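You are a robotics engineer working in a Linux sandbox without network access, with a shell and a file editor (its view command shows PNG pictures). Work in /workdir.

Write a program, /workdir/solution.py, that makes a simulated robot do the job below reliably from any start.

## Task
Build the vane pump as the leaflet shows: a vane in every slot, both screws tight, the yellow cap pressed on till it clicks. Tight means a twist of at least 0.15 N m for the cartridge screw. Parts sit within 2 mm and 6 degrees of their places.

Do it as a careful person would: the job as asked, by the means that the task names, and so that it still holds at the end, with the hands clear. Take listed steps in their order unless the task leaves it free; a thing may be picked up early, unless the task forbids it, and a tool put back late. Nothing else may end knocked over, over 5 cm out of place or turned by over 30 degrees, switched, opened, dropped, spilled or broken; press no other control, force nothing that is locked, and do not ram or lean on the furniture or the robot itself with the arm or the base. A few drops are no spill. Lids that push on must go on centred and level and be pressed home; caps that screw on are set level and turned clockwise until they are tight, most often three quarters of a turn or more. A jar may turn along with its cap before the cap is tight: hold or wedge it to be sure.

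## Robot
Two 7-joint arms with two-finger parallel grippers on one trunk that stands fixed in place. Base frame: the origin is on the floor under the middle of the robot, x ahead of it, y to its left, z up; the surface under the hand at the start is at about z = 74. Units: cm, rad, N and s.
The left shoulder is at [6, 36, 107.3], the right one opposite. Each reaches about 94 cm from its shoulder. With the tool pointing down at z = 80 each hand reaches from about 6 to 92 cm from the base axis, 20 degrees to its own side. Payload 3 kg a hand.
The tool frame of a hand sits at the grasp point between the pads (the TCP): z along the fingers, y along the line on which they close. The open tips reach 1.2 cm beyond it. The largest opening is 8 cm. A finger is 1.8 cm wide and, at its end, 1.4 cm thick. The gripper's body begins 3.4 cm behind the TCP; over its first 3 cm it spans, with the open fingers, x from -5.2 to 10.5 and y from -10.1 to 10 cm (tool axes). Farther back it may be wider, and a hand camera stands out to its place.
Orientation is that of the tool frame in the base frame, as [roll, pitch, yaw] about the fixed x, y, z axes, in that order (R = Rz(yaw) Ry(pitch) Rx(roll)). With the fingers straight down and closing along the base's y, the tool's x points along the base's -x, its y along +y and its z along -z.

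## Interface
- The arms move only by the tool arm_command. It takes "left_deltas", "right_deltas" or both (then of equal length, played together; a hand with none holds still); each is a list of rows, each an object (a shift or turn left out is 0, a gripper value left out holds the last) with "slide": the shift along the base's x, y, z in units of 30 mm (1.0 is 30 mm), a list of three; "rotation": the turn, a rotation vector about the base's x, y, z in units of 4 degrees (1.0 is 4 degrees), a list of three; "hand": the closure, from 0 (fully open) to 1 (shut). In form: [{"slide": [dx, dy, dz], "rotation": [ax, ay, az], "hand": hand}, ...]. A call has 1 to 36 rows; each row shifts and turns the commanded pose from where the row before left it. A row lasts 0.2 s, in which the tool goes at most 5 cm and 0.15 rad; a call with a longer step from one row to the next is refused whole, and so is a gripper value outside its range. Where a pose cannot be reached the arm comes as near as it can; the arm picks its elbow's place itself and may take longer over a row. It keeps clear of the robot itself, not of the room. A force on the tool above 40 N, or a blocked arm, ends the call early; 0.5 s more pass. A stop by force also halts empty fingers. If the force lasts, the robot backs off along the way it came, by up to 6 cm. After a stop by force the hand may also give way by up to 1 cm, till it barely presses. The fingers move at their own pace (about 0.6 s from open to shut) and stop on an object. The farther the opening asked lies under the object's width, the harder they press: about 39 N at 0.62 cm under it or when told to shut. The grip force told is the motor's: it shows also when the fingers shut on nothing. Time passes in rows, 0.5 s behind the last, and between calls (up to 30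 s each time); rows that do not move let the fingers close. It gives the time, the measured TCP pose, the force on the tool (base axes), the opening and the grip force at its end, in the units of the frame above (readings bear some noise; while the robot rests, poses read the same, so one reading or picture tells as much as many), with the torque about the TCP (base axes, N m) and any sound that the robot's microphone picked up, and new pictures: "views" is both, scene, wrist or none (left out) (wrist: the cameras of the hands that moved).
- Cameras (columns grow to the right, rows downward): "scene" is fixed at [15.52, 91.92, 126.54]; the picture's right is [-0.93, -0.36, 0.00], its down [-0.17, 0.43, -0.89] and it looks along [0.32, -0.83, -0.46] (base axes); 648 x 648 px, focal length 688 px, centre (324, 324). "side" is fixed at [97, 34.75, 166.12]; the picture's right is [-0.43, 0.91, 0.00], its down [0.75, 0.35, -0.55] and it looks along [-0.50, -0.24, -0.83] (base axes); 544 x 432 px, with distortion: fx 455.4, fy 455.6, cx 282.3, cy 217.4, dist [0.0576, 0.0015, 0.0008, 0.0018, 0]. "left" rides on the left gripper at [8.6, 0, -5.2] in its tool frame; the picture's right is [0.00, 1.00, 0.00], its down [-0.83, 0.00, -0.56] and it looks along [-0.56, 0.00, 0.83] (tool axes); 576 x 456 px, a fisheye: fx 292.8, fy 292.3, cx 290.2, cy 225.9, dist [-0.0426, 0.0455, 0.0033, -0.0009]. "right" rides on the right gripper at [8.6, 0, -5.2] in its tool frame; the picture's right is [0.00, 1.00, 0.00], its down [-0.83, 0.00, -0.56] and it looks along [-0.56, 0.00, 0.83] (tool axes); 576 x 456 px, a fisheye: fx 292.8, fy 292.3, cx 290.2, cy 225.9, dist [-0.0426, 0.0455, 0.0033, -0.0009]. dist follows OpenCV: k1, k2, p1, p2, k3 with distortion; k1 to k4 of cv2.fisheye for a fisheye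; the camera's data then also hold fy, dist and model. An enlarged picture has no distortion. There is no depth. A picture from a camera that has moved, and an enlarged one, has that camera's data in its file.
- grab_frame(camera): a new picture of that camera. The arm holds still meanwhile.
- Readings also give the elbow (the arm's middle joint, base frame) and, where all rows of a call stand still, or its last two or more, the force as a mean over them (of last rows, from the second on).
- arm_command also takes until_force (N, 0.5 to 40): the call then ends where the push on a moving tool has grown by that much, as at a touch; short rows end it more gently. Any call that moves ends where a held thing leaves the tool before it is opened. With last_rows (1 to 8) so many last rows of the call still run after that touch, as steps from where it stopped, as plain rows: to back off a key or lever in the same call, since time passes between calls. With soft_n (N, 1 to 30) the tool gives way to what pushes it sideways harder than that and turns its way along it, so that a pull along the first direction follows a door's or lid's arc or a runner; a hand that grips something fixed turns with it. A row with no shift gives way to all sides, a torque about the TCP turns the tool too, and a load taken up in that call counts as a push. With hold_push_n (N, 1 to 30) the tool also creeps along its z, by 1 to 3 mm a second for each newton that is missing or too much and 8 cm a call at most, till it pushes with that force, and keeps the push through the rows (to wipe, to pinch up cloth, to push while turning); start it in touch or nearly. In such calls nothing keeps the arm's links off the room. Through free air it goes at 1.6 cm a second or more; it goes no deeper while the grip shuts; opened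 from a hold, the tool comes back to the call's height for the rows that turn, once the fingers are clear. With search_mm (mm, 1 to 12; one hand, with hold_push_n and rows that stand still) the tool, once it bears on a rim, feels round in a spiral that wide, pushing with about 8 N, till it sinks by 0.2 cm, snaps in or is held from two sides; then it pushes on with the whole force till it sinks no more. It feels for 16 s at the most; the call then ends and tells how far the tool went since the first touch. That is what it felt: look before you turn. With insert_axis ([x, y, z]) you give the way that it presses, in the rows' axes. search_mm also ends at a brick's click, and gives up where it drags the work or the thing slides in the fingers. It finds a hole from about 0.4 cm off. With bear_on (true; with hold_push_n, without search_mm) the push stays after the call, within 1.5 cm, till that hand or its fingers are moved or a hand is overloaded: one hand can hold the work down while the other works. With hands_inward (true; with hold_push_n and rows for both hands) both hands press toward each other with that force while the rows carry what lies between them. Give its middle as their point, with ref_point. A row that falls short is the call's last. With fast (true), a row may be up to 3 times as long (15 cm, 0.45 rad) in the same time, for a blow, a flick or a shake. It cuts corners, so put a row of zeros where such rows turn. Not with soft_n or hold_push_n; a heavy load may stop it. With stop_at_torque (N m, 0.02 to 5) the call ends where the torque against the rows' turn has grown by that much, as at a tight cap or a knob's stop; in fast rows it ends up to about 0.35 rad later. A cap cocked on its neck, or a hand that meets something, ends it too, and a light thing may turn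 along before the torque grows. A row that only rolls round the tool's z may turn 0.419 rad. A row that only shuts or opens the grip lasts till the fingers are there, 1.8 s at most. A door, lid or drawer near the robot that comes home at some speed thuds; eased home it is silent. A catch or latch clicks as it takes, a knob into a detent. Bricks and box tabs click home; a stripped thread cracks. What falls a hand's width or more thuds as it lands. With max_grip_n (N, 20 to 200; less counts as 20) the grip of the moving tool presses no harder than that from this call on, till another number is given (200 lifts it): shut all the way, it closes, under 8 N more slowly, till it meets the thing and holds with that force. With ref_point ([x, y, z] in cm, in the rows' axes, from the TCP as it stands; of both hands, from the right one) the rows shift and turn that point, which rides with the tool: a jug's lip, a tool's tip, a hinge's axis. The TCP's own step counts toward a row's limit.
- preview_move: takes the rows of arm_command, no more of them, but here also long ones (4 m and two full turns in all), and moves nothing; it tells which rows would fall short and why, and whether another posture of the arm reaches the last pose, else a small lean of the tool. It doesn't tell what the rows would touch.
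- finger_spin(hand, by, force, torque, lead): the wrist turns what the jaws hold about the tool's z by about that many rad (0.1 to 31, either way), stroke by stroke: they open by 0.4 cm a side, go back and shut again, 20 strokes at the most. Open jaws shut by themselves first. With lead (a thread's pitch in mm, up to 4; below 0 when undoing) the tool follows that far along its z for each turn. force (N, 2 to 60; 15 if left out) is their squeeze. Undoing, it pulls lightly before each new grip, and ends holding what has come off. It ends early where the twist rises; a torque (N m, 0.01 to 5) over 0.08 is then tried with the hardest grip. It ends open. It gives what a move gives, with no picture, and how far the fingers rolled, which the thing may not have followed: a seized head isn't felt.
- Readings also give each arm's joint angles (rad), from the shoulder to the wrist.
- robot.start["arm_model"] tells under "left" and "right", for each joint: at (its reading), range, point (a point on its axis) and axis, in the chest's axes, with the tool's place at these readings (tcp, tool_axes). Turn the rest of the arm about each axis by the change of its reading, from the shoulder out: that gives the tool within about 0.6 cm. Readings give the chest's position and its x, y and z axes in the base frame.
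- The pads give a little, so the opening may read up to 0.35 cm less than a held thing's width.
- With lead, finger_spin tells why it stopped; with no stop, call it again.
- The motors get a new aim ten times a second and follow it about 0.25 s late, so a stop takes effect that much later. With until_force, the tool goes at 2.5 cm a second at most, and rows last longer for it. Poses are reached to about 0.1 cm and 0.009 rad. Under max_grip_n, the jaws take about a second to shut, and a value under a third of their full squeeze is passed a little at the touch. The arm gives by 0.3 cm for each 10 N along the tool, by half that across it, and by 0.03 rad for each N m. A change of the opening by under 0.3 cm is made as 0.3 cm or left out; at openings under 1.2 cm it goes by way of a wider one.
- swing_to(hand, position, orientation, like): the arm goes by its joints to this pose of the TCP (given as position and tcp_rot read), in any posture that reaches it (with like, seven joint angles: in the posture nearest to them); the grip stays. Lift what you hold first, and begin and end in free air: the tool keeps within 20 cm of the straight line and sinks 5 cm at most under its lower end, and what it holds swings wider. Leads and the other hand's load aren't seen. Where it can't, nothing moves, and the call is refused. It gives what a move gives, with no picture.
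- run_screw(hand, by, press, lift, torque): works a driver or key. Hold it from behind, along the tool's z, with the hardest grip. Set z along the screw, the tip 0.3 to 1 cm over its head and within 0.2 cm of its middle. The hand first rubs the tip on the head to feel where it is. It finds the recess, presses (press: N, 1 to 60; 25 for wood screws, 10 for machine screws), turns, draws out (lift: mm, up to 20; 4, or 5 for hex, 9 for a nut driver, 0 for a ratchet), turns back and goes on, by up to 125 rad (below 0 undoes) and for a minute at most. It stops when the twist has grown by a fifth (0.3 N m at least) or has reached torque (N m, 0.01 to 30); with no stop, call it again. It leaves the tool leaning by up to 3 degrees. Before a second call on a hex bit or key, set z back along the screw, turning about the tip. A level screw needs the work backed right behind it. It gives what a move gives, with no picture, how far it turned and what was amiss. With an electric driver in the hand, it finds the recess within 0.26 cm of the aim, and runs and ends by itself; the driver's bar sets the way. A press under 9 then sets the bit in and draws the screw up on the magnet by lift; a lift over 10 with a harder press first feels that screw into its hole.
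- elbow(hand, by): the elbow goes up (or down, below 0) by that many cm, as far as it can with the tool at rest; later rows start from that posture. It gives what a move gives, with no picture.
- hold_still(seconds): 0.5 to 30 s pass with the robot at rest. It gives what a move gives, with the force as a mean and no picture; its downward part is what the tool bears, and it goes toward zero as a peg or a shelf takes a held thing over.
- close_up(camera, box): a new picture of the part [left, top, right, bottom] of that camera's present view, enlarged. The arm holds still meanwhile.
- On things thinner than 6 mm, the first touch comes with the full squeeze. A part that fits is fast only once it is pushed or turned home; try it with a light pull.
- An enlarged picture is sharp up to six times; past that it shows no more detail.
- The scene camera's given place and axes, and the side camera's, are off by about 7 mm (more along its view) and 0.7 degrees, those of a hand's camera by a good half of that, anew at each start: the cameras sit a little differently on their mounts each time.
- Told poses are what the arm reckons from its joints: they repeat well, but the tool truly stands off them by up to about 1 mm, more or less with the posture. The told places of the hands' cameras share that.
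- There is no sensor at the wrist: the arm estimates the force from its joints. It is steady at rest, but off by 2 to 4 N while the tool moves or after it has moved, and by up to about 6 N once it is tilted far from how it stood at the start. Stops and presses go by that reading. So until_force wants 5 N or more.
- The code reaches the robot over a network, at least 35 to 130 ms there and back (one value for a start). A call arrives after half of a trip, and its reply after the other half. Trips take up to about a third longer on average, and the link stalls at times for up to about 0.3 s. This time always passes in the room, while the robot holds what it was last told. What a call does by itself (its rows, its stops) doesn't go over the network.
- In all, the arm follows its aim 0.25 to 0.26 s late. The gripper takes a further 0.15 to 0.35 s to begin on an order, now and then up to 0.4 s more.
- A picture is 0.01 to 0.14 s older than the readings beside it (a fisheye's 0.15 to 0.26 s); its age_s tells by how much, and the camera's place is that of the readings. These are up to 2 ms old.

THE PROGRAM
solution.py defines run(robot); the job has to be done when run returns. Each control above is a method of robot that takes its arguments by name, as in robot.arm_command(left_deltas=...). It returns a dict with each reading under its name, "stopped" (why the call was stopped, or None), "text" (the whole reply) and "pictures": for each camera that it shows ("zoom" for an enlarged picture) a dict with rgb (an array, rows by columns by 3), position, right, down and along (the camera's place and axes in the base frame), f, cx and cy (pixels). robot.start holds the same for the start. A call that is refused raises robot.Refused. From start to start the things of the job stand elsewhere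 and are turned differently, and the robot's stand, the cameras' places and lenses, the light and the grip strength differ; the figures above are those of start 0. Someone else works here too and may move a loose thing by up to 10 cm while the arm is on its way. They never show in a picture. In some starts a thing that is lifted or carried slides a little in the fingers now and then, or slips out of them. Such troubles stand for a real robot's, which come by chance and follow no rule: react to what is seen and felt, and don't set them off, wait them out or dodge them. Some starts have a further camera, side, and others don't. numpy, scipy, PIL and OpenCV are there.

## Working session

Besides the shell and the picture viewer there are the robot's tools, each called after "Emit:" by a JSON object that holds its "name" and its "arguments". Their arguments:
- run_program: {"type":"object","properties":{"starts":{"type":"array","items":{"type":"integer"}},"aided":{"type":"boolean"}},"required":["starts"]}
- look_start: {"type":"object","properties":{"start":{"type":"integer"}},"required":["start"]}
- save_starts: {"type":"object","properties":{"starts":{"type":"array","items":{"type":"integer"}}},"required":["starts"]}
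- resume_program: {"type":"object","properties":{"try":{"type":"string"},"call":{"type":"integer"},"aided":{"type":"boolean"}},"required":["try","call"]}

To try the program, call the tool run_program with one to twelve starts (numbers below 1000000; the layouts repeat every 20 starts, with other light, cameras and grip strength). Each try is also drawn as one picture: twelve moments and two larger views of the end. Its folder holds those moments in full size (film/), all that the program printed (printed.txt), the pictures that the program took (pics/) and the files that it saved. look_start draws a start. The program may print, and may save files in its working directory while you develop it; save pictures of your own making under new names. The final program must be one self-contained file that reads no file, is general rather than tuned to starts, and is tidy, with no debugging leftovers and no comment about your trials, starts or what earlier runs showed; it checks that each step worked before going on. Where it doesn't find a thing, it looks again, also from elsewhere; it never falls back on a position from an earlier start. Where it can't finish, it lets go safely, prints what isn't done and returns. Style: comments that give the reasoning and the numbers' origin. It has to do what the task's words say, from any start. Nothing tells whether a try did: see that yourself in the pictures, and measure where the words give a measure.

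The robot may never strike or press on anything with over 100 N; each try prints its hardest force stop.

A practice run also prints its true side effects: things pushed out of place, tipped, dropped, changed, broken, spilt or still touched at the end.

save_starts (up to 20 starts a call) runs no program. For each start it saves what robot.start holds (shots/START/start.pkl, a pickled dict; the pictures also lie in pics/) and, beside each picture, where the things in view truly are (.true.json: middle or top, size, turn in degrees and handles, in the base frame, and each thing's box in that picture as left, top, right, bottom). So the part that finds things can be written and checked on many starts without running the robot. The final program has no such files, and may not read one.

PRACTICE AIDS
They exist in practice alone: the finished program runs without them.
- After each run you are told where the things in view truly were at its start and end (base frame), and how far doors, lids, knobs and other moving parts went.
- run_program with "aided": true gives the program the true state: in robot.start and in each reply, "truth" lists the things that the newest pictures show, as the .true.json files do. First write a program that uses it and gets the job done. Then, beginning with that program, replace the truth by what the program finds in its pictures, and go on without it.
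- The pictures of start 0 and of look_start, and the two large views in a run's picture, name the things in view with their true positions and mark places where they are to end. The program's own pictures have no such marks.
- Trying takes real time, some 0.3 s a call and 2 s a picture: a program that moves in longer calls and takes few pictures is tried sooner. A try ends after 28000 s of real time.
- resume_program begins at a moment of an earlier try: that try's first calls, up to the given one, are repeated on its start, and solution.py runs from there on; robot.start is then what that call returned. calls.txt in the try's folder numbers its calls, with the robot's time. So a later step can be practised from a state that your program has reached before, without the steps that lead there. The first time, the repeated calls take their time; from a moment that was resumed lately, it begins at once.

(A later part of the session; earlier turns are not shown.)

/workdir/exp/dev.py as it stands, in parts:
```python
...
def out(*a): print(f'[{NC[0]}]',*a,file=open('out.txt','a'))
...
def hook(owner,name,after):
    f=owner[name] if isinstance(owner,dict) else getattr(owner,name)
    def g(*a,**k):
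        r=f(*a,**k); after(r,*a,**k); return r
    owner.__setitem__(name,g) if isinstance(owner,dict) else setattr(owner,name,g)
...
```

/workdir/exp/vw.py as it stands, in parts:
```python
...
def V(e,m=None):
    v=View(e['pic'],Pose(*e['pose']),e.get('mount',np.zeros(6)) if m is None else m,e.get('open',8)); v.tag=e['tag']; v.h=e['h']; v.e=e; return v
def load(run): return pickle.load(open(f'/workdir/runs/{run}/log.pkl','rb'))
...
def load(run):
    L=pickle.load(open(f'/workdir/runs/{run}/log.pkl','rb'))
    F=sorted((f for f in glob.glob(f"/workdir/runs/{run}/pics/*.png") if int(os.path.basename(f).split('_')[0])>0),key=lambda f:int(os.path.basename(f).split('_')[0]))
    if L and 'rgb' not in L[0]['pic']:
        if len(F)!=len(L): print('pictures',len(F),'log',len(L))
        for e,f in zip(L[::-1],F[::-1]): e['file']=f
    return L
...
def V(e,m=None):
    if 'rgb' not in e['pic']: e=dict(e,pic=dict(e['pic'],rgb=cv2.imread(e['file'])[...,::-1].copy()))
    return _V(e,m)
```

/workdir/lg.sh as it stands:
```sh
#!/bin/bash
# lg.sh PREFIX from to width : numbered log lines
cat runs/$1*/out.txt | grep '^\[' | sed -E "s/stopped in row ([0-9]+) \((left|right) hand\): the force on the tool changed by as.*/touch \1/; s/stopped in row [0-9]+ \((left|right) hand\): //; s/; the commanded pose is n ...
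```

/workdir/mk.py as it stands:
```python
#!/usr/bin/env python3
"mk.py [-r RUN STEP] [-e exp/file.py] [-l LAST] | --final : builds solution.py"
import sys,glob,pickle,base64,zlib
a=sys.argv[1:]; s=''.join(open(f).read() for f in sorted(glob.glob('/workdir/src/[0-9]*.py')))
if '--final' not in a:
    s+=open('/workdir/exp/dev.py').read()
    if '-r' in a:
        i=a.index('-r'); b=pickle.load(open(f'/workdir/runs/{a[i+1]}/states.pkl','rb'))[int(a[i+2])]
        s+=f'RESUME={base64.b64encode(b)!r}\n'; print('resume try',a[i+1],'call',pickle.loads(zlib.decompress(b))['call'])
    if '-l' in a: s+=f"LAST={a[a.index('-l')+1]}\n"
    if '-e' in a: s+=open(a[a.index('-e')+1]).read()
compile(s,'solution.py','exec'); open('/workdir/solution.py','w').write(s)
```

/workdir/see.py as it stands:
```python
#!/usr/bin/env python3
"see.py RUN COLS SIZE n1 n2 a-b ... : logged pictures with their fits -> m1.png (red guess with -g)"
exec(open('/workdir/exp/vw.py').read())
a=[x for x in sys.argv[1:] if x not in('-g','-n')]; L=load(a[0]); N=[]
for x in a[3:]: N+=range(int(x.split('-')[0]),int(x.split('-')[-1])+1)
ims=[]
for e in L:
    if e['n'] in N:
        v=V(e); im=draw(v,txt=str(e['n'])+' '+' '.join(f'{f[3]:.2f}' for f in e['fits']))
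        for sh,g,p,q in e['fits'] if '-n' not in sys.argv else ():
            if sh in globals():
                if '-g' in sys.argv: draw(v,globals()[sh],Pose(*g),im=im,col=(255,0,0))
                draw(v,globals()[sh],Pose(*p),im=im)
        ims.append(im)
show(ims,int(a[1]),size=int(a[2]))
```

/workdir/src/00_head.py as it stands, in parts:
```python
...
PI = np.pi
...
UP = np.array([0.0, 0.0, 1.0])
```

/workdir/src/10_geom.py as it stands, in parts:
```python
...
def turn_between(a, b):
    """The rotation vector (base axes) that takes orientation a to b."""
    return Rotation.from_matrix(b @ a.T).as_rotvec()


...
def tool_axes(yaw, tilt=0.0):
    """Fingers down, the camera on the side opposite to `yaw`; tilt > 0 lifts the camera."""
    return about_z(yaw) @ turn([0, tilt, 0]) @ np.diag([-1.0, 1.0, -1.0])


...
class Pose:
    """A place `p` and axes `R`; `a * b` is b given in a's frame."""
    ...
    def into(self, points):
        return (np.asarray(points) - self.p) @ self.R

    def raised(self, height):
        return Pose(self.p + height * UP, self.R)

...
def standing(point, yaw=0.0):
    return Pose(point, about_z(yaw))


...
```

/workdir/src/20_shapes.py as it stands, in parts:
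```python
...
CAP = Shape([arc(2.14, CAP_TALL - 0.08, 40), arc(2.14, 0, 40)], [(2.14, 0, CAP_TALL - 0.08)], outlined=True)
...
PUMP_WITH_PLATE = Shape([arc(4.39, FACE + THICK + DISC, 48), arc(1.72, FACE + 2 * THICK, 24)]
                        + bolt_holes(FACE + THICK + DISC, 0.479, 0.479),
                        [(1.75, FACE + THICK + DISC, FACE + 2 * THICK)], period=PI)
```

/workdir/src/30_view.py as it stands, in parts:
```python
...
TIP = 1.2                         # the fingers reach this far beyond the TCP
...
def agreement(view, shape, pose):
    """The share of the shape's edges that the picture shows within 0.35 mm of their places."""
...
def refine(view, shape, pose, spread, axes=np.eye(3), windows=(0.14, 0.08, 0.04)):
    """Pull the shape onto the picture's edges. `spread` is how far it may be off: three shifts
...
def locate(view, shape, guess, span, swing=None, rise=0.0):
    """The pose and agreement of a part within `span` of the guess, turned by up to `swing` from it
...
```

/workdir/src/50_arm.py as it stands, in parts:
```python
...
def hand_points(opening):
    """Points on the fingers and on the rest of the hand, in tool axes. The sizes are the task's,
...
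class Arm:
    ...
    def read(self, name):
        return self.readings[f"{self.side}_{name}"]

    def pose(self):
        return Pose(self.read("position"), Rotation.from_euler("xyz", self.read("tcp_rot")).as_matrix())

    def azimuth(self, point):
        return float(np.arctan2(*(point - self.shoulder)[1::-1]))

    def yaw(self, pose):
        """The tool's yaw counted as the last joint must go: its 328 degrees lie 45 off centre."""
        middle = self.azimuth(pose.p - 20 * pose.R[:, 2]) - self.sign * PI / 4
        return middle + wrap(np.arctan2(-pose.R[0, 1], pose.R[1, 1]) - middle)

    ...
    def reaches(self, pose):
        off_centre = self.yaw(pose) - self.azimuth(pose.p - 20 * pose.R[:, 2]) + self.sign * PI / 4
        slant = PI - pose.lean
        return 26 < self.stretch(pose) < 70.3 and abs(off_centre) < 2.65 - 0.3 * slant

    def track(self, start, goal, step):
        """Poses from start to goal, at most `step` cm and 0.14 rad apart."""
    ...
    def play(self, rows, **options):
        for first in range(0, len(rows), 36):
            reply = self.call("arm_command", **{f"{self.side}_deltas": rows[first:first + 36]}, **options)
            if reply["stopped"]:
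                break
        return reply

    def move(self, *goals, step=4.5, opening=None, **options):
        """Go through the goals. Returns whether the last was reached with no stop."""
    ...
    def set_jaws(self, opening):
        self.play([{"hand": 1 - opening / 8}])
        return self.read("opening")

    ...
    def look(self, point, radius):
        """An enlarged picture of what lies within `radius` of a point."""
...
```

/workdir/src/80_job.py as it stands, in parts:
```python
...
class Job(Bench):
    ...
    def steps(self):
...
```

```bash
cd /workdir; ./lg.sh 024 0 9999 190; ./see.py 024_start15 3 400 668-690
```

```text
[654] === step 20 fit cap sim 1343.3 real 1881
[655] r n12 t=1346.3 p=[ 24.03 -55.95 110.98] e=[ 0.03 0.05 -0.02] r=[3 4 1] F=[0.3, 0.6, -0.6] o=2.56
[656] l n21 t=1351.0 p=[55.83 -2.58 83.95] e=[-0.04 -0.09 -0.14] r=[0 2 5] F=[1.0, -0.2, -0.2] o=1.31
[658] locate#658 CAP [58.08 2.72 74. ] y87.3 l0.0 d=[ 0.01 -0.03 0. ] q=1.00
[658] plan cap left pick yaw -0.40 tilt 0.00 put yaw -0.98 tilt 0.00
[659] l n14 t=1356.1 p=[58. 2.62 81.8 ] e=[-0.08 -0.1 -0.15] r=[-1 2 4] F=[1.6, -0.8, -0.1] o=5.43
[661] locate#661 CAP [58.11 2.66 74. ] y81.5 l0.0 d=[ 0.02 -0.06 0. ] q=1.00
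[662] l n1 t=1358.2 p=[57.98 2.59 78.81] e=[-0.13 -0.07 -0.14] r=[0 3 3] F=[1.7, 0.4, -0.2] o=5.43
[663] l n7 {uf8} t=1360.1 p=[58.03 2.55 75.36] e=[-0.08 -0.11 -0.09] r=[0 3 3] F=[1.8, -0.3, 0.6] o=5.43
[664] l n1 t=1360.9 p=[58.06 2.68 75.38] e=[-0.05 0.02 -0.07] r=[-1 2 4] F=[1.8, -0.4, 0.4] o=5.43
[665] l n1 t=1362.5 p=[58.06 2.68 75.38] e=[-0.05 0.02 -0.07] r=[-1 2 4] F=[1.9, -0.4, 0.5] o=4.14
[667] held#667 CAP TRUE vane d=[ 13.61 -23.94 -4.05] yaw -146.0 vs 82 tilt 0 vs 0 o=4.14 SLID
[668] l n4 t=1365.0 p=[58.09 2.69 79.41] e=[-0.02 0.03 -0.04] r=[-1 2 4] F=[2.1, 0.2, -0.6] o=4.14
[669] l n10 t=1367.6 p=[ 35.68 -17.51 85.86] e=[-0.09 -0.02 -0.02] r=[-4 2 -3] F=[1.6, 0.7, -0.2] o=4.14
[671] locate#671 PUMP_WITH_PLATE [ 32.89 -13.42 73.99] y-146.2 l0.1 d=[-0.1 -0.01 -0.01] q=0.67
[672] held#672 CAP TRUE pressure plate d=[ 5.01 -0.02 4.19] yaw -146.0 vs 54 tilt 0 vs 0 o=4.14 SLID
[673] l n4 t=1370.2 p=[ 32.84 -13.37 85.86] e=[-0.03 -0. -0.02] r=[-2 1 4] F=[1.9, 0.1, -0.7] o=4.14
[674] l n4 {uf8} t=1371.5 p=[ 32.86 -13.37 83.99] e=[-0.01 -0. -0.09] r=[-2 1 4] F=[0.9, 0.1, -0.7] o=4.14
[675] l n7 {uf8} t=1373.5 p=[ 32.88 -13.42 82.94] e=[ 0.01 -0.05 0.41] r=[-2 1 4] F=[2.7, 1.2, -0.1] o=4.14 STOP touch 7
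[676] l n3 {'hold_push_n': 10, 'search_mm': 3, 'insert_axis': [0, 0, -1]} t=1378.4 p=[ 32.96 -13.44 82.92] e=[ 0.08 -0.02 -0.02] r=[ 11 4 -10] F=[0.8, 1.4, 0.5] o=4.14 STOP it sank and bears
[677] l n1 t=1379.6 p=[ 32.97 -13.44 82.92] e=[0.01 0. 0. ] r=[0 0 0] F=[1.5, 0.1, -0.8] o=4.85
[678] l n4 t=1380.9 p=[ 32.99 -13.43 88.89] e=[ 0.03 0.01 -0.03] r=[0 0 0] F=[2.1, 0.7, -1.2] o=4.85
[681] l n1 t=1383.3 p=[ 32.87 -13.43 86.11] e=[-0.02 -0.02 -0.09] r=[ 0 5 -1] F=[1.7, 0.5, -0.6] o=0.0
[682] l n1 t=1384.0 p=[ 32.87 -13.43 86.12] e=[-0.02 -0.02 -0.08] r=[ 1 5 -1] F=[1.8, 0.5, -0.6] o=0.0
[683] l n16 {uf30} t=1387.6 p=[ 32.82 -13.46 83.97] e=[-0.07 -0.05 1.77] r=[-1 1 -2] F=[-1.0, 0.0, 1.1] o=0.0 STOP touch 15
[684] l n4 t=1388.9 p=[ 33.02 -13.38 89.69] e=[ 0.13 0.03 -0.01] r=[-1 1 -1] F=[2.5, 1.7, -1.0] o=0.0
[686] === END sim 1390.0 real 1951
```

View /workdir/m1.png

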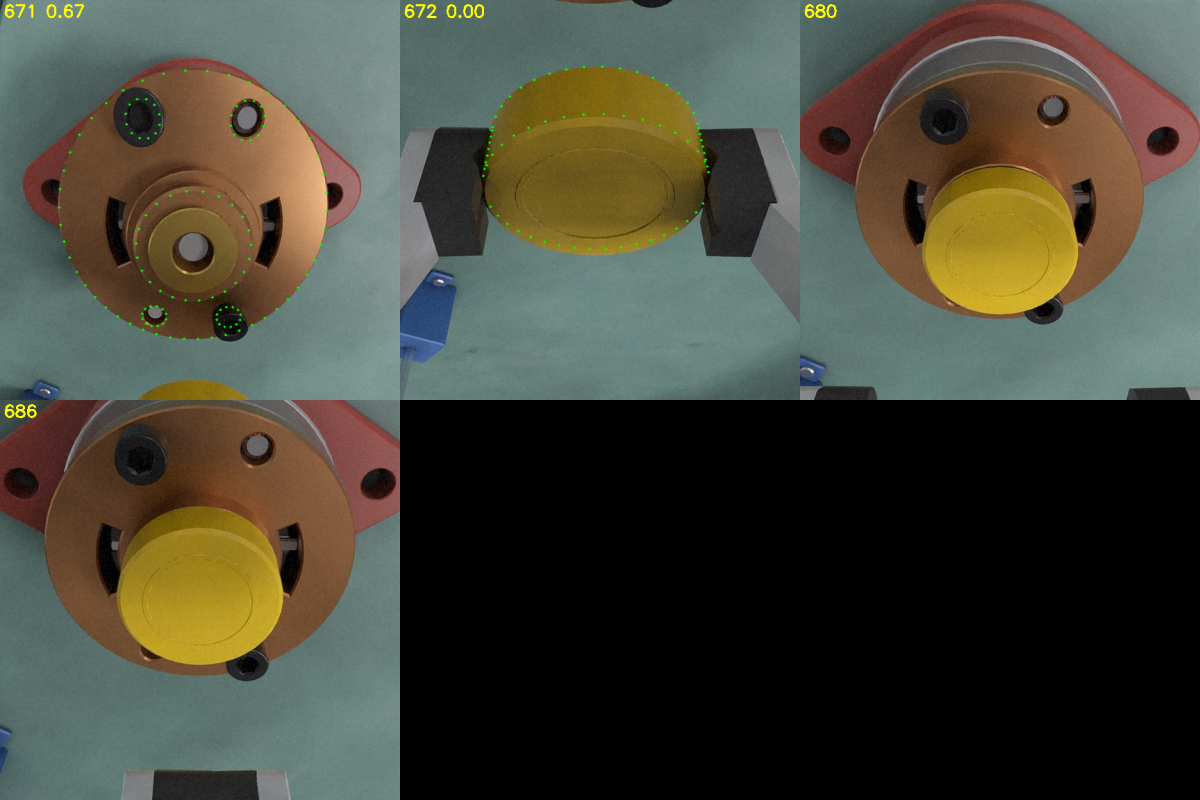

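```bash
cd /workdir && ls runs/024_start15; tail -8 runs/024_start15/calls.txt | cut -c1-250; grep -h -o ">>.*" runs/02[34]*/out.txt | sed -E 's/[0-9.]+/N/g' | sort | uniq -c | sort -rn | head | cut -c1-220; python3 - <<'E'
exec(open('/workdir/exp/vw.py').read())
L=load('024_start15')
for e in L:
    if e['n'] in(680,686):
        v=V(e); c=np.array([32.89,-13.42,0])
        p,q=locate(v,PUMP_WITH_PLATE,standing([32.89,-13.42,74],np.radians(-146.2)),1,.1,.15); print(p.p,q); c=p.p*[1,1,0]
        print([(round(z,2),round(agreement(v,CAP,refine(v,CAP,Pose(c+z*UP),[.03,.03,0,0,0,0])),2)) for z in np.arange(81.2,82.1,.05)])
E
```

```text
calls.txt
film
film.png
log.pkl
out.txt
pics
printed.txt
solution.py
states.pkl
679 1382.0 s hold_still
680 1382.0 s close_up
681 1383.3 s arm_command
682 1384.0 s arm_command
683 1387.6 s arm_command
684 1388.9 s arm_command
685 1390.0 s hold_still
686 1390.0 s close_up
     38 >>['stops so far: N, the hardest at N N']
      7 >>['turned: N']
      4 >>['turned: N', 'stopped: the twist has grown']
      3 >>['the right tool went since the first touch: [-N, -N, N]']
      3 >>['the right tool went since the first touch: [-N, -N, -N]']
      3 >>['the left tool went since the first touch: [-N, N, -N]']
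      2 >>['the left tool went since the first touch: [N, -N, -N]']
      1 >>['the right tool went since the first touch: [N, N, -N]']
      1 >>['the left tool went since the first touch: [N, -N, N]']
      1 >>['the left tool went since the first touch: [-N, -N, N]']
[ 32.914 -13.335  74.018] 0.537263035774231
[(np.float64(81.2), 0.38), (np.float64(81.25), 0.53), (np.float64(81.3), 0.57), (np.float64(81.35), 0.56), (np.float64(81.4), 0.56), (np.float64(81.45), 0.59), (np.float64(81.5), 0.58), (np.float64(81.55), 0.94), (np.float64(81.6), 0.97), (np.float64(81.65), 0.99), (np.float64(81.7), 0.97), (np.float64(81.75), 0.85), (np.float64(81.8), 0.71), (np.float64(81.85), 0.72), (np.float64(81.9), 0.62), (np.float64(81.95), 0.62), (np.float64(82.0), 0.59), (np.float64(82.05), 0.46)]
[ 32.892 -13.362  74.062] 0.6084249019622803
[(np.float64(81.2), 0.41), (np.float64(81.25), 0.57), (np.float64(81.3), 0.6), (np.float64(81.35), 0.71), (np.float64(81.4), 0.9), (np.float64(81.45), 0.97), (np.float64(81.5), 0.99), (np.float64(81.55), 1.0), (np.float64(81.6), 1.0), (np.float64(81.65), 0.88), (np.float64(81.7), 0.78), (np.float64(81.75), 0.68), (np.float64(81.8), 0.6), (np.float64(81.85), 0.56), (np.float64(81.9), 0.49), (np.float64(81.95), 0.52), (np.float64(82.0), 0.47), (np.float64(82.05), 0.48)]
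```

```bash
cd /workdir && cat > exp/x4.py <<'E'
def EXPERIMENT(job):
    def caph(arm):
        v=arm.look(job.pump.out(7.5*UP),5.2)
        p,q=locate(v,PUMP_WITH_PLATE,job.pump,1,.1,.15); c=p.out(7.5*UP)
        r=refine(v,CAP,Pose(c),[.02,.02,.3,.02,.02,0]); out('CAPH',p.into(r.p),np.degrees(r.lean),agreement(v,CAP,r))
    hook(Arm,'call',lambda r,a,c,**k: c=='arm_command' and out('   keys',[x for x in r if not x.startswith(('left','right','chest'))],[x for x in r['text'].split('\n') if 'sound' in x.lower() or 'click' in x.lower() or 'heard' in x.lower()]))
    def press(self,arm,point,force):
        tool = Pose(point + TIP * UP, tool_axes(arm.yaw(arm.aim)))
        caph(arm)
        arm.move(tool.raised(2.5), opening=0); arm.set_jaws(0)
        for f in (12,18,24,30,38):
            arm.move(tool.raised(1.0)); arm.move(tool.raised(-1.8), step=0.15, until_force=f)
            if f==30: out(job.readings['text'])
            arm.move(tool.raised(4), step=1.5); caph(arm)
        arm.move(tool.raised(1.0)); arm.move(tool.raised(-1.8), step=0.15, until_force=8)
        arm.play([{}]*15,hold_push_n=30); arm.aim=arm.pose(); arm.move(tool.raised(4), step=1.5); caph(arm)
    Job.press=press
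    st=job.steps()[20]; st[0](*st[1:])
E
./mk.py -r 023_start15 20 -e exp/x4.py
```

```text
resume try 023_start15 call 654
```

Emit:
{"name": "resume_program", "arguments": {"try": "023_start15", "call": 654}}

```text
start 15: the program ran to its end; ended at 1424 s after 61 calls; force stops 0; side effects: none; picture: runs/025_start15/film.png
truly, at the start (base frame, cm): vane pump body middle [33.0, -13.3, 77.9], turned 33.0 degrees; locating pin middle [32.0, -33.4, 76.5], turned -90.0 degrees; locating pin middle [32.0, -37.8, 76.5], turned -90.0 degrees; cam ring middle [50.2, -24.3, 75.1], turned 88.0 degrees; slotted rotor middle [52.4, 20.2, 75.1], turned -98.0 degrees; vane middle [33.0, 2.6, 75.6], turned -90.0 degrees; vane middle [33.0, 6.8, 75.6], turned -90.0 degrees; vane middle [33.0, 11.0, 75.6], turned -90.0 degrees; vane middle [33.0, 15.2, 75.6], turned -90.0 degrees; vane middle [33.0, 19.4, 75.6], turned -90.0 degrees; vane middle [42.0, 2.6, 75.6], turned -90.0 degrees; vane middle [42.0, 6.8, 75.6], turned -90.0 degrees; vane middle [42.0, 11.0, 75.6], turned -90.0 degrees; vane middle [42.0, 15.2, 75.6], turned -90.0 degrees; vane middle [42.0, 19.4, 75.6], turned -90.0 degrees; pressure plate middle [60.8, -55.0, 75.1], turned 89.0 degrees
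truly, at the end (base frame, cm): vane pump body middle [32.9, -13.4, 77.9], turned 34.0 degrees; locating pin middle [32.3, -9.8, 78.4], turned -66.0 degrees; cam ring middle [33.0, -13.4, 78.7], turned -146.0 degrees; slotted rotor middle [32.9, -13.4, 78.7], turned -146.0 degrees; vane middle [31.2, -14.5, 78.7], turned -147.0 degrees; vane middle [34.8, -12.0, 78.7], turned -146.0 degrees; pressure plate middle [32.9, -13.4, 80.9], turned -146.0 degrees; flanged bush middle [32.9, -13.4, 81.3], turned -94.0 degrees; cartridge screw middle [29.9, -11.4, 79.0], turned -97.0 degrees; cartridge screw middle [36.0, -15.3, 79.0], turned -111.0 degrees; yellow dust cap middle [32.9, -13.4, 82.1], turned 129.0 degrees; orange hex key middle [43.0, -48.9, 79.6], turned -90.0 degrees; leaflet middle [78.3, -9.6, 87.3], turned -81.0 degrees
```

```bash
cd /workdir; grep -v "keys \['[a-z_', ]*\] \[\]" runs/025*/out.txt | tail -n +18 | grep -v " n[1-4]  t=" | cut -c1-230; grep keys runs/025*/out.txt | head -1
```

```text
[675]    l arm_ n4 {'until_force': 8} t=1371.9 p=[ 32.89 -13.29  84.12] e=[ 0.01  0.01 -0.01] r=[3 2 2] F=[1.6, -0.5, -0.5] Tz=0.24 o=4.16 g=36.2
[676]    l arm_ n7 {'until_force': 8} t=1374.1 p=[ 32.93 -13.43  83.06] e=[ 0.05 -0.13  0.48] r=[-4 -1  1] F=[4.2, -2.8, 1.4] Tz=0.04 o=4.16 g=36.1 STOP stopped in row 7 (left hand): the force on the tool changed by as much as was
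[676]    keys ['stopped', 'text', 'time_s', 'stopped in row 7 (left hand)', 'pictures'] []
[677]    l arm_ n3 {'hold_push_n': 10, 'search_mm': 3, 'insert_axis': [0, 0, -1]} t=1377.9 p=[ 32.97 -13.48  82.84] e=[ 0.04 -0.05 -0.22] r=[ 3  2 -2] F=[2.1, 0.4, 0.6] Tz=-0.04 o=4.16 g=35.9 STOP stopped in row 3 (left hand): it 
[677]    keys ['stopped', 'text', 'time_s', 'the left tool went since the first touch', 'heard', 'stopped in row 3 (left hand)', 'pictures'] ['heard: snap']
[682]  locate#682 PUMP_WITH_PLATE [ 32.89 -13.36  74.05] y-146.8 l0.0 d=[-0.02 -0.03  0.05] q=0.57
[682] CAPH [0.   0.01 7.49] 0.3457910069101679 0.9722222089767456
[686]    l arm_ n19 {'until_force': 12} t=1387.0 p=[ 32.93 -13.38  83.94] e=[ 0.02 -0.05  2.04] r=[1 2 0] F=[0.8, 0.4, 0.2] Tz=0.12 o=0.0 g=27.9 STOP stopped in row 10 (left hand): the force on the tool changed by as much as was a
[686]    keys ['stopped', 'text', 'time_s', 'stopped in row 10 (left hand)', 'pictures'] []
[689]  locate#689 PUMP_WITH_PLATE [ 32.86 -13.36  74.05] y-145.9 l0.1 d=[-0.05 -0.03  0.05] q=0.63
[689] CAPH [-0.    0.01  7.51] 0.3660572266649776 0.9291810393333435
[691]    l arm_ n19 {'until_force': 18} t=1392.9 p=[ 32.87 -13.31  83.96] e=[-0.04  0.02  2.06] r=[1 2 0] F=[0.4, 0.8, 1.1] Tz=0.35 o=0.0 g=27.9 STOP stopped in row 11 (left hand): the force on the tool changed by as much as was a
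[691]    keys ['stopped', 'text', 'time_s', 'stopped in row 11 (left hand)', 'pictures'] []
[694]  locate#694 PUMP_WITH_PLATE [ 32.89 -13.36  74.04] y-144.9 l0.1 d=[-0.02 -0.02  0.04] q=0.58
[694] CAPH [-0.    0.01  7.51] 0.3851523416289086 0.9426000118255615
[696]    l arm_ n19 {'until_force': 24} t=1399.0 p=[ 32.91 -13.36  83.96] e=[ 0.   -0.03  2.06] r=[ 0 -4  2] F=[1.4, 0.2, 1.3] Tz=-0.16 o=0.0 g=27.6 STOP stopped in row 12 (left hand): the force on the tool changed by as much as w
[696]    keys ['stopped', 'text', 'time_s', 'stopped in row 12 (left hand)', 'pictures'] []
[699]  locate#699 PUMP_WITH_PLATE [ 32.93 -13.4   74.  ] y-145.8 l0.2 d=[ 0.02 -0.07 -0.  ] q=0.61
[699] CAPH [ 0.   -0.07  7.54] 0.2745175603287491 0.9428589344024658
[701]    l arm_ n19 {'until_force': 30} t=1405.5 p=[ 32.87 -13.34  83.96] e=[-0.04 -0.01  2.06] r=[-4  1  1] F=[0.4, 0.2, 1.6] Tz=0.11 o=0.0 g=28.0 STOP stopped in row 15 (left hand): the force on the tool changed by as much as wa
[701]    keys ['stopped', 'text', 'time_s', 'stopped in row 15 (left hand)', 'pictures'] []
[701] time_s: 1405.5
left_position: [32.87, -13.34, 83.96]
left_tcp_rot: [-3.138, 0.003, 2.162]
left_ft_force: [0.4, 0.2, 1.6]
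left_ft_torque: [0.11, 0.15, 0.11]
left_opening: 0.0
left_gripper_force: 28.0
left_joint angles: [-0.12, 1.105, 1.279, 2.077, -1.267, 1.108, 0.838]
left_elbow: [36.0, 31.68, 119.4]
right_position: [24.01, -55.94, 111.01]
right_tcp_rot: [-3.138, -0.007, 2.538]
right_ft_force: [-1.7, 0.7, 0.0]
right_ft_torque: [-0.16, -0.28, -0.14]
right_opening: 2.56
right_gripper_force: 0.0
right_joint angles: [-0.393, -1.018, -0.342, 2.74, -0.297, 1.407, 0.079]
right_elbow: [-16.09, -29.79, 130.49]
left joints allow a turn about the tool's z of: [4.363, -2.618]
chest position: [-0.02, 0.0, 107.29]
chest axes: [[1.0, 0.0, 0.0001], [0.0, 1.0, 0.0], [-0.0001, 0.0, 1.0]]
stopped in row 15 (left hand): the force on the tool changed by as much as was asked; the commanded pose now lies on the row's line, as far along as the tool got
[704]  locate#704 PUMP_WITH_PLATE [ 32.9  -13.46  74.01] y-143.7 l0.5 d=[-0.   -0.12  0.01] q=0.48
[704] CAPH [ 0.03 -0.01  7.55] 0.1757300470673184 0.9672616124153137
[706]    l arm_ n19 {'until_force': 38} t=1412.5 p=[ 32.92 -13.29  83.95] e=[0.01 0.04 2.05] r=[ 2 -3 -5] F=[2.1, 1.2, 2.4] Tz=-0.01 o=0.0 g=27.8 STOP stopped in row 16 (left hand): the force on the tool changed by as much as was 
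[706]    keys ['stopped', 'text', 'time_s', 'stopped in row 16 (left hand)', 'pictures'] []
[709]  locate#709 PUMP_WITH_PLATE [ 32.87 -13.38  74.02] y-145.8 l0.5 d=[-0.03 -0.05  0.02] q=0.59
[709] CAPH [ 0.01 -0.05  7.51] 0.22216903173057365 0.9668938517570496
[711]    l arm_ n19 {'until_force': 8} t=1417.8 p=[ 32.99 -13.33  83.96] e=[0.08 0.   2.06] r=[-2 -4  1] F=[2.5, 0.7, 0.4] Tz=0.0 o=0.0 g=27.9 STOP stopped in row 8 (left hand): the force on the tool changed by as much as was aske
[711]    keys ['stopped', 'text', 'time_s', 'stopped in row 8 (left hand)', 'pictures'] []
[712]    l arm_ n15 {'hold_push_n': 30} t=1421.3 p=[ 32.99 -13.35  83.92] e=[ 0.   -0.02 -0.04] r=[ 0 -2  0] F=[1.0, 10.8, 32.0] Tz=0.0 o=0.0 g=27.5
[715]  locate#715 PUMP_WITH_PLATE [ 32.91 -13.42  74.  ] y-146.1 l0.2 d=[ 0.01 -0.08 -0.  ] q=0.56
[715] CAPH [ 0.01 -0.06  7.54] 0.2970620385691698 0.9815585017204285
[655]    keys ['stopped', 'text', 'time_s', 'pictures'] []
```

```bash
cd /workdir && grep -o "^\[[0-9]*\].*heard[^']*" runs/02[2345]*/out.txt | sed -E 's/\] .*heard/] heard/; s/runs.//; s/.out.txt//' | cut -c1-100 | head -30; grep "^\[68[3]\]" runs/024*/out.txt | cut -c100-400
```

```text
024_start15:[683] heard: snap
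025_start15:[677] heard: snap
025_start15:[677] heard: snap
-1  1 -2] F=[-1.0, 0.0, 1.1] Tz=0.12 o=0.0 g=25.4 STOP stopped in row 15 (left hand): the force on the tool changed by as much as was asked; the commanded pose now lies on the row's line, as far along as t >>['heard: snap']
```

```bash
cd /workdir && cat > exp/x5.py <<'E'
def EXPERIMENT(job):
    def prev(arm,*goals):
        rows=[];aim=arm.aim
        for g in goals:
            for p in arm.track(aim,g,12.0)[::-1][::3][::-1]:
                rows.append({"slide": ((p.p - aim.p) / 3).tolist(),"rotation": (np.degrees(turn_between(aim.R, p.R)) / 4).tolist()}); aim=p
        return arm.robot.preview_move(**{arm.side+'_deltas':rows})
    L,R=job.arms
    R.move(Pose([34,-60,111],tool_axes(-.6)))
    L.move(Pose([48,30,100],tool_axes(0)))
    t0=time.time(); res={}
    r=prev(L,Pose([30,-30,100],tool_axes(-1))); out({k:v for k,v in r.items() if k!='pictures'})
    r=prev(L,Pose([50,0,100],tool_axes(-1))); out({k:v for k,v in r.items() if k!='pictures'})
    for x in (24,28,32,36,42,50):
        for y in (60,36,20,5,-10,-16,-22,-28):
            for dy in (-1.5,0,1.2):
                p=np.array([x,y,77.]); g=Pose(p,tool_axes(L.azimuth(p)+dy))
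                r=prev(L,g.raised(11),g); res[x,y,dy]=(r['text'],L.reaches(g))
    out(time.time()-t0); pickle.dump(res,open('res.pkl','wb'))
E
./mk.py -e exp/x5.py; for r in 13 17; do grep -B2 -m1 "TROUBLE the .* arm" runs/023_start$r/out.txt | cut -c1-250; done
```

```text
[221]    l arm_ n19  t=329.2 p=[ 24.05  56.02 111.  ] e=[0.05 0.02 0.  ] r=[3 2 6] F=[1.0, -0.3, 1.5] Tz=0.07 o=1.31 g=0.0
[222]    r arm_ n21  t=337.0 p=[31.85 10.46 87.77] e=[ -1.35 -12.45   4.17] r=[   5   -2 -341] F=[0.3, 0.3, -0.1] Tz=-0.05 o=1.54 g=0.1
[222] TROUBLE the right arm didn't get where it was sent
[150]    l arm_ n19  t=246.5 p=[ 23.85  55.92 110.89] e=[-0.15 -0.08 -0.11] r=[-4 -5 -6] F=[-0.8, 0.5, -0.9] Tz=-0.12 o=1.76 g=0.0
[151]    r arm_ n17  t=248.6 p=[ 25.4  -38.62 102.88] e=[ -3.88 -43.24  19.93] r=[   -7     3 -1029] F=[0.0, 0.9, 1.2] Tz=0.17 o=6.59 g=0.2
[151] TROUBLE the right arm didn't get where it was sent
```

Emit:
{"name": "run_program", "arguments": {"starts": [0]}}

```text
start 0: the program ran to its end; ended at 24 s after 148 calls; force stops 0; side effects: none; picture: runs/026_start0/film.png
truly, at the start (base frame, cm): vane pump body middle [47.1, 15.4, 77.9], turned 96.0 degrees; locating pin middle [37.0, -8.4, 76.5], turned -90.0 degrees; locating pin middle [37.0, -12.8, 76.5], turned -90.0 degrees; cam ring middle [64.2, -28.0, 75.1], turned -172.0 degrees; slotted rotor middle [35.2, 7.3, 75.1], turned -154.0 degrees; vane middle [38.0, 27.6, 75.6], turned -90.0 degrees; vane middle [38.0, 31.8, 75.6], turned -90.0 degrees; vane middle [38.0, 36.0, 75.6], turned -90.0 degrees; vane middle [38.0, 40.2, 75.6], turned -90.0 degrees; vane middle [38.0, 44.4, 75.6], turned -90.0 degrees; vane middle [47.0, 27.6, 75.6], turned -90.0 degrees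; vane middle [47.0, 31.8, 75.6], turned -90.0 degrees; vane middle [47.0, 36.0, 75.6], turned -90.0 degrees; vane middle [47.0, 40.2, 75.6], turned -90.0 degrees; vane middle [47.0, 44.4, 75.6], turned -90.0 degrees; pressure plate middle [59.9, 2.6, 75.1], turned -74.0 degrees
truly, at the end (base frame, cm): vane pump body middle [47.1, 15.4, 77.9], turned 96.0 degrees; locating pin middle [37.0, -8.4, 76.5], turned -90.0 degrees; locating pin middle [37.0, -12.8, 76.5], turned -90.0 degrees; cam ring middle [64.2, -28.0, 75.1], turned -172.0 degrees; slotted rotor middle [35.2, 7.3, 75.1], turned -154.0 degrees; vane middle [38.0, 27.6, 75.6], turned -90.0 degrees; vane middle [38.0, 31.8, 75.6], turned -90.0 degrees; vane middle [38.0, 36.0, 75.6], turned -90.0 degrees; vane middle [38.0, 40.2, 75.6], turned -90.0 degrees; vane middle [38.0, 44.4, 75.6], turned -90.0 degrees; vane middle [47.0, 27.6, 75.6], turned -90.0 degrees; vane middle [47.0, 31.8, 75.6], turned -90.0 degrees; vane middle [47.0, 36.0, 75.6], turned -90.0 degrees; vane middle [47.0, 40.2, 75.6], turned -90.0 degrees; vane middle [47.0, 44.4, 75.6], turned -90.0 degrees; pressure plate middle [59.9, 2.6, 75.1], turned -74.0 degrees
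```

```bash
cd /workdir; cut -c1-900 runs/026*/out.txt | tail -3; python3 - <<'E'
import pickle,glob,re,collections
r=pickle.load(open(glob.glob('/workdir/runs/026*/res.pkl')[0],'rb'))
kinds={}
def code(t):
    t=re.sub(r'-?[0-9.]+','N',t)[:160]; return kinds.setdefault(t,len(kinds))
for x in (50,42,36,32,28,24):
    print(x,'  '.join(''.join(str(code(r[x,y,d][0]))+('' if r[x,y,d][1] else "'") for d in(-1.5,0,1.2)).ljust(7) for y in (60,36,20,5,-10,-16,-22,-28)))
for k,v in kinds.items(): print(v,k)
E
```

```text
[3] {'stopped': None, 'text': 'every row is in reach', 'every row is in reach': ''}
[4] {'stopped': None, 'text': 'every row is in reach', 'every row is in reach': ''}
[148] 40.255916357040405
50 000      000      000      000      000      000      000      000    
42 000      000      000      000      000      000      000      000    
36 000      0'0'0'   000      000      000      000      000      000    
32 000      0'0'0'   0'0'0'   000      000      000      000      000    
28 0'0'0'   1'2'1'   0'0'0'   000      000      000      000      000    
24 0'0'0'   3'4'4'   1'1'2'   000      000      000      000      050    
0 every row is in reach
1 left hand would fall short: row N, N (row N: joint N, N at its end (N is at the shoulder); short by N cm and N rad; another posture of the arm reaches the last 
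2 left hand would fall short: row N, N (row N: joint N at its end (N is at the shoulder); short by N cm and N rad; another posture of the arm reaches the last pos
3 left hand would fall short: row N, N, N (row N: joint N, N at its end (N is at the shoulder); short by N cm and N rad; no clear posture reaches the last pose fr
4 left hand would fall short: row N, N (row N: joint N, N at its end (N is at the shoulder); short by N cm and N rad; no clear posture reaches the last pose from 
5 left hand would fall short: row N (row N: the arm would meet the robot's body; short by N cm and N rad; no clear posture reaches the last pose from here; it doe
```

```bash
cd /workdir && for r in 11 12 18 19; do echo "# $r"; grep -v "held#\|locate#" runs/023_start$r/out.txt | grep -B2 "left the tool" | sed -E 's/ e=\[[^]]*\] r=\[[^]]*\]//; s/ F=.* o=/ o=/; s/ +/ /g; s/: the held.*//' | cut -c1-130; done; python3 - <<'E'
import json,glob
for s in range(20):
    t=json.load(open(glob.glob(f'/workdir/shots/{s}/pics/*scene*.true.json')[0])); t=t['things'] if isinstance(t,dict) else t
    b=[x for x in t if 'body' in x['name']]; print(s,b[0]['centre'][:2] if b else None,end='; ')
E
```

```text
# 11
[129] r arm_ n7 {'until_force': 8} t=186.8 p=[40.61 -8.81 76.33] o=2.38 g=0.0
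[130] r arm_ n1 t=187.9 p=[40.62 -8.83 76.29] o=1.36 g=38.3
[133] r arm_ n4 t=190.4 p=[40.66 -8.81 80.29] o=0.0 g=29.8 STOP stopped in row 4 (right hand)
--
[344] r arm_ n1 t=471.4 p=[42.99 20.95 77.09] o=0.32 g=37.7
[347] r arm_ n4 t=473.8 p=[43.02 20.89 81.09] o=0.32 g=38.3
[348] r arm_ n14 t=476.1 p=[52.93 8.24 85.44] o=0.0 g=29.3 STOP stopped in row 8 (right hand)
# 12
[83] r arm_ n1 t=134.9 p=[ 57. -18.37 78.07] o=0.72 g=25.3
[86] r arm_ n4 t=137.7 p=[ 56.95 -18.39 82.05] o=0.72 g=24.9
[87] r arm_ n7 t=139.2 p=[59.35 -6.09 85.7 ] o=0.0 g=19.6 STOP stopped in row 5 (right hand)
# 18
[479] r arm_ n1 t=673.3 p=[ 69.22 -26.81 75.57] o=2.38 g=0.0
[480] r arm_ n1 t=674.5 p=[ 69.23 -26.82 75.58] o=1.19 g=43.3
[483] r arm_ n4 t=677.2 p=[ 69.17 -26.85 79.56] o=0.0 g=33.4 STOP stopped in row 4 (right hand)
# 19
[134] l arm_ n1 t=213.5 p=[50.2 -0.13 76.3 ] o=2.32 g=0.0
[135] l arm_ n1 t=214.5 p=[50.2 -0.12 76.3 ] o=1.36 g=22.0
[138] l arm_ n4 t=216.9 p=[50.15 -0.16 80.33] o=0.0 g=17.1 STOP stopped in row 4 (left hand)
--
[546] r arm_ n1 t=740.3 p=[61.54 -8.49 75.72] o=1.2 g=22.1 >>['stops so far: 1, the hardest at 40 N']
[549] r arm_ n4 t=742.8 p=[61.53 -8.59 79.74] o=1.2 g=22.3 >>['stops so far: 1, the hardest at 40 N']
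[550] r arm_ n13 t=745.5 p=[66.81 1.18 87.96] o=0.0 g=17.0 STOP stopped in row 11 (right hand)
0 [47.1, 15.4]; 1 [60.5, 20.1]; 2 [56.2, 1.7]; 3 [38.1, 1.6]; 4 [44.3, 6.8]; 5 [60.2, 1.1]; 6 [41.4, 9.1]; 7 [45.0, 10.0]; 8 [62.7, 24.9]; 9 [64.6, -7.7]; 10 [49.5, -2.5]; 11 [58.8, -2.6]; 12 [59.6, 4.4]; 13 [49.8, 5.1]; 14 [64.1, 20.2]; 15 [33.0, -13.3]; 16 [56.2, 0.7]; 17 [50.2, 8.5]; 18 [60.2, -2.9]; 19 [67.2, 4.7]; 
```

```bash
cd /workdir && cat > exp/x6.py <<'E'
def EXPERIMENT(job):
    L,R=job.arms
    R.move(Pose([52,-50,95],tool_axes(0)),opening=2)
    for yaw,tilts in ((PI/2,(0,-.3,-.45,-.6,-.8,-1.0,-1.2)),(-PI/2,(.6,.75,.85,.95,1.1,1.25))):
        R.move(Pose([52,-50,90],tool_axes(yaw)))
        for t in tilts:
            R.move(Pose([52,-50,84],tool_axes(yaw,t))); 
            ok=R.move(Pose([52,-50,74.2],tool_axes(yaw,t)),step=.4,until_force=7)
            p=R.pose(); f,h=hand_points(2)
            out('TILT',t,round(PI-p.lean,3),'tcp h',round(p.p[2]-74,2),'model fingers',round(p.out(f)[:,2].min()-74,2),'hand',round(p.out(h)[:,2].min()-74,2),R.read('ft_force'),R.read('ft_torque'))
            R.move(R.aim.raised(3))
E
./mk.py -e exp/x6.py
```

```text
(no output)
```

Emit:
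{"name": "run_program", "arguments": {"starts": [0]}}

```text
start 0: the program ran to its end; ended at 103 s after 42 calls; force stops 0; side effects: none; picture: runs/027_start0/film.png
truly, at the start (base frame, cm): vane pump body middle [47.1, 15.4, 77.9], turned 96.0 degrees; locating pin middle [37.0, -8.4, 76.5], turned -90.0 degrees; locating pin middle [37.0, -12.8, 76.5], turned -90.0 degrees; cam ring middle [64.2, -28.0, 75.1], turned -172.0 degrees; slotted rotor middle [35.2, 7.3, 75.1], turned -154.0 degrees; vane middle [38.0, 27.6, 75.6], turned -90.0 degrees; vane middle [38.0, 31.8, 75.6], turned -90.0 degrees; vane middle [38.0, 36.0, 75.6], turned -90.0 degrees; vane middle [38.0, 40.2, 75.6], turned -90.0 degrees; vane middle [38.0, 44.4, 75.6], turned -90.0 degrees; vane middle [47.0, 27.6, 75.6], turned -90.0 degrees; vane middle [47.0, 31.8, 75.6], turned -90.0 degrees; vane middle [47.0, 36.0, 75.6], turned -90.0 degrees; vane middle [47.0, 40.2, 75.6], turned -90.0 degrees; vane middle [47.0, 44.4, 75.6], turned -90.0 degrees; pressure plate middle [59.9, 2.6, 75.1], turned -74.0 degrees
truly, at the end (base frame, cm): vane pump body middle [47.1, 15.4, 77.9], turned 96.0 degrees; locating pin middle [37.0, -8.4, 76.5], turned -90.0 degrees; locating pin middle [37.0, -12.8, 76.5], turned -90.0 degrees; cam ring middle [64.2, -28.0, 75.1], turned -172.0 degrees; slotted rotor middle [35.2, 7.3, 75.1], turned -154.0 degrees; vane middle [38.0, 27.6, 75.6], turned -90.0 degrees; vane middle [38.0, 31.8, 75.6], turned -90.0 degrees; vane middle [38.0, 36.0, 75.6], turned -90.0 degrees; vane middle [38.0, 40.2, 75.6], turned -90.0 degrees; vane middle [38.0, 44.4, 75.6], turned -90.0 degrees; vane middle [47.0, 27.6, 75.6], turned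 -90.0 degrees; vane middle [47.0, 31.8, 75.6], turned -90.0 degrees; vane middle [47.0, 36.0, 75.6], turned -90.0 degrees; vane middle [47.0, 40.2, 75.6], turned -90.0 degrees; vane middle [47.0, 44.4, 75.6], turned -90.0 degrees; pressure plate middle [59.9, 2.6, 75.1], turned -74.0 degrees
```

```bash
cd /workdir && grep "TILT\|CRASH" runs/027*/out.txt | cut -c1-200
```

```text
[4] TILT 0 0.002 tcp h 1.25 model fingers 0.05 hand 4.63 [0.0, -0.8, 2.2] [0.01, -0.21, -0.02]
[7] TILT -0.3 0.3 tcp h 1.47 model fingers 0.05 hand 1.41 [-0.2, -4.8, 2.9] [0.4, -0.05, -0.08]
[10] TILT -0.45 0.45 tcp h 1.53 model fingers 0.06 hand -0.28 [-1.0, -2.0, 3.1] [0.2, -0.09, -0.01]
[13] TILT -0.6 0.602 tcp h 1.56 model fingers 0.06 hand -1.98 [2.1, -3.9, 3.4] [0.21, 0.24, 0.15]
[16] TILT -0.8 0.794 tcp h 3.4 model fingers 1.91 hand -2.21 [0.8, -3.3, 3.2] [0.09, -0.01, 0.05]
[19] TILT -1.0 1.0 tcp h 5.48 model fingers 4.06 hand -2.11 [1.8, -1.6, 3.9] [-0.01, 0.06, 0.19]
[22] TILT -1.2 1.201 tcp h 7.71 model fingers 6.43 hand -1.51 [2.0, -3.2, 3.3] [-0.11, 0.13, 0.22]
[26] TILT 0.6 0.597 tcp h 1.53 model fingers 0.02 hand 2.16 [-0.3, -4.2, 1.8] [0.38, -0.12, -0.13]
[29] TILT 0.75 0.751 tcp h 1.53 model fingers 0.04 hand 1.12 [0.2, -2.8, 2.4] [0.25, -0.02, -0.01]
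[32] TILT 0.85 0.848 tcp h 1.5 model fingers 0.03 hand 0.44 [0.2, -2.4, 4.7] [-0.03, -0.04, -0.05]
[35] TILT 0.95 0.951 tcp h 1.64 model fingers 0.21 hand -0.1 [0.7, 0.6, 1.5] [-0.06, 0.02, 0.05]
[38] TILT 1.1 1.098 tcp h 2.61 model fingers 1.26 hand -0.07 [1.3, -1.2, 2.9] [-0.12, 0.03, 0.17]
[41] TILT 1.25 1.253 tcp h 3.55 model fingers 2.32 hand -0.05 [1.9, -1.8, 2.1] [0.09, 0.12, 0.17]
```

```bash
cd /workdir
cat > exp/o3.py <<'E'
exec(open('/workdir/exp/vw.py').read())
import io,contextlib,collections
from multiprocessing import Pool
def slid(v,sh,g):
    ds=np.arange(-.1,.95,.05)
    q=[agreement(v,sh,refine(v,sh,g.raised(-d),[.03,.03,0,0,0,0],v.tool.R,(0.06,0.04))) for d in ds]
    return ds,np.array(q)
def one(s):
    with contextlib.redirect_stdout(io.StringIO()): L=load(f'023_start{s}')
    R=[]
    for e in L:
        for sh,g,p,q in e['fits']:
            if q==0 and sh in globals():
                v=V(e); ds,qs=slid(v,globals()[sh],Pose(*g)); R.append((sh,s,e['n'],e['pose'][0][2]>80,qs[1:4].max(),ds[qs.argmax()],qs.max()))
    return R
R=sum(Pool(8).map(one,range(10,22)),[]); pickle.dump(R,open('/workdir/exp/o3.pkl','wb'))
for sh in sorted({r[0] for r in R}):
    for hi in(0,1):
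        x=[r for r in R if r[0]==sh and r[3]==hi]
        if x: print(sh,'carried' if hi else 'grip',len(x),'q0',np.round(np.percentile([r[4] for r in x],[0,10,50,100]),2),'odd',[(r[1],r[2],round(r[4],2),round(float(r[5]),2),round(r[6],2)) for r in x if r[6]>r[4]+.06][:9])
E
nproc; time python3 exp/o3.py
```

```text
2
BUSH grip 3 q0 [0.41 0.47 0.69 0.8 ] odd [(18, 455, np.float64(0.41), -0.1, np.float64(0.64)), (19, 504, np.float64(0.69), -0.1, np.float64(0.87))]
BUSH carried 3 q0 [0.44 0.48 0.64 0.7 ] odd [(15, 455, np.float64(0.7), -0.1, np.float64(0.79)), (18, 460, np.float64(0.44), -0.1, np.float64(0.54)), (19, 509, np.float64(0.64), -0.1, np.float64(0.82))]
KEY carried 13 q0 [0.75 0.8  0.83 0.91] odd []
PIN grip 20 q0 [0.36 0.39 0.46 0.64] odd []
PIN carried 18 q0 [0.44 0.79 0.89 0.97] odd [(10, 113, np.float64(0.44), -0.1, np.float64(0.66)), (16, 92, np.float64(0.8), 0.1, np.float64(0.9))]
PLATE grip 4 q0 [0.64 0.65 0.75 0.9 ] odd []
PLATE carried 4 q0 [0.26 0.28 0.57 0.89] odd [(19, 472, np.float64(0.26), 0.35, np.float64(0.79)), (19, 484, np.float64(0.33), 0.25, np.float64(0.72))]
RING grip 9 q0 [0.63 0.66 0.85 0.89] odd [(16, 136, np.float64(0.7), 0.1, np.float64(0.93))]
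RING carried 7 q0 [0.43 0.55 0.67 0.81] odd [(13, 145, np.float64(0.67), 0.1, np.float64(0.74)), (16, 141, np.float64(0.43), 0.15, np.float64(0.87))]
ROTOR grip 6 q0 [0.86 0.86 0.87 0.96] odd []
ROTOR carried 6 q0 [0.78 0.8  0.87 0.97] odd []
SCREW grip 8 q0 [0.64 0.7  0.78 0.85] odd [(18, 482, np.float64(0.64), 0.8, np.float64(0.74))]
SCREW carried 3 q0 [0.59 0.6  0.64 0.7 ] odd []
VANE grip 53 q0 [0.48 0.6  0.67 0.82] odd [(18, 235, np.float64(0.54), -0.1, np.float64(0.66))]
VANE carried 52 q0 [0.75 0.84 0.92 1.  ] odd []
real	0m18.361s
user	0m33.749s
sys	0m0.285s
```

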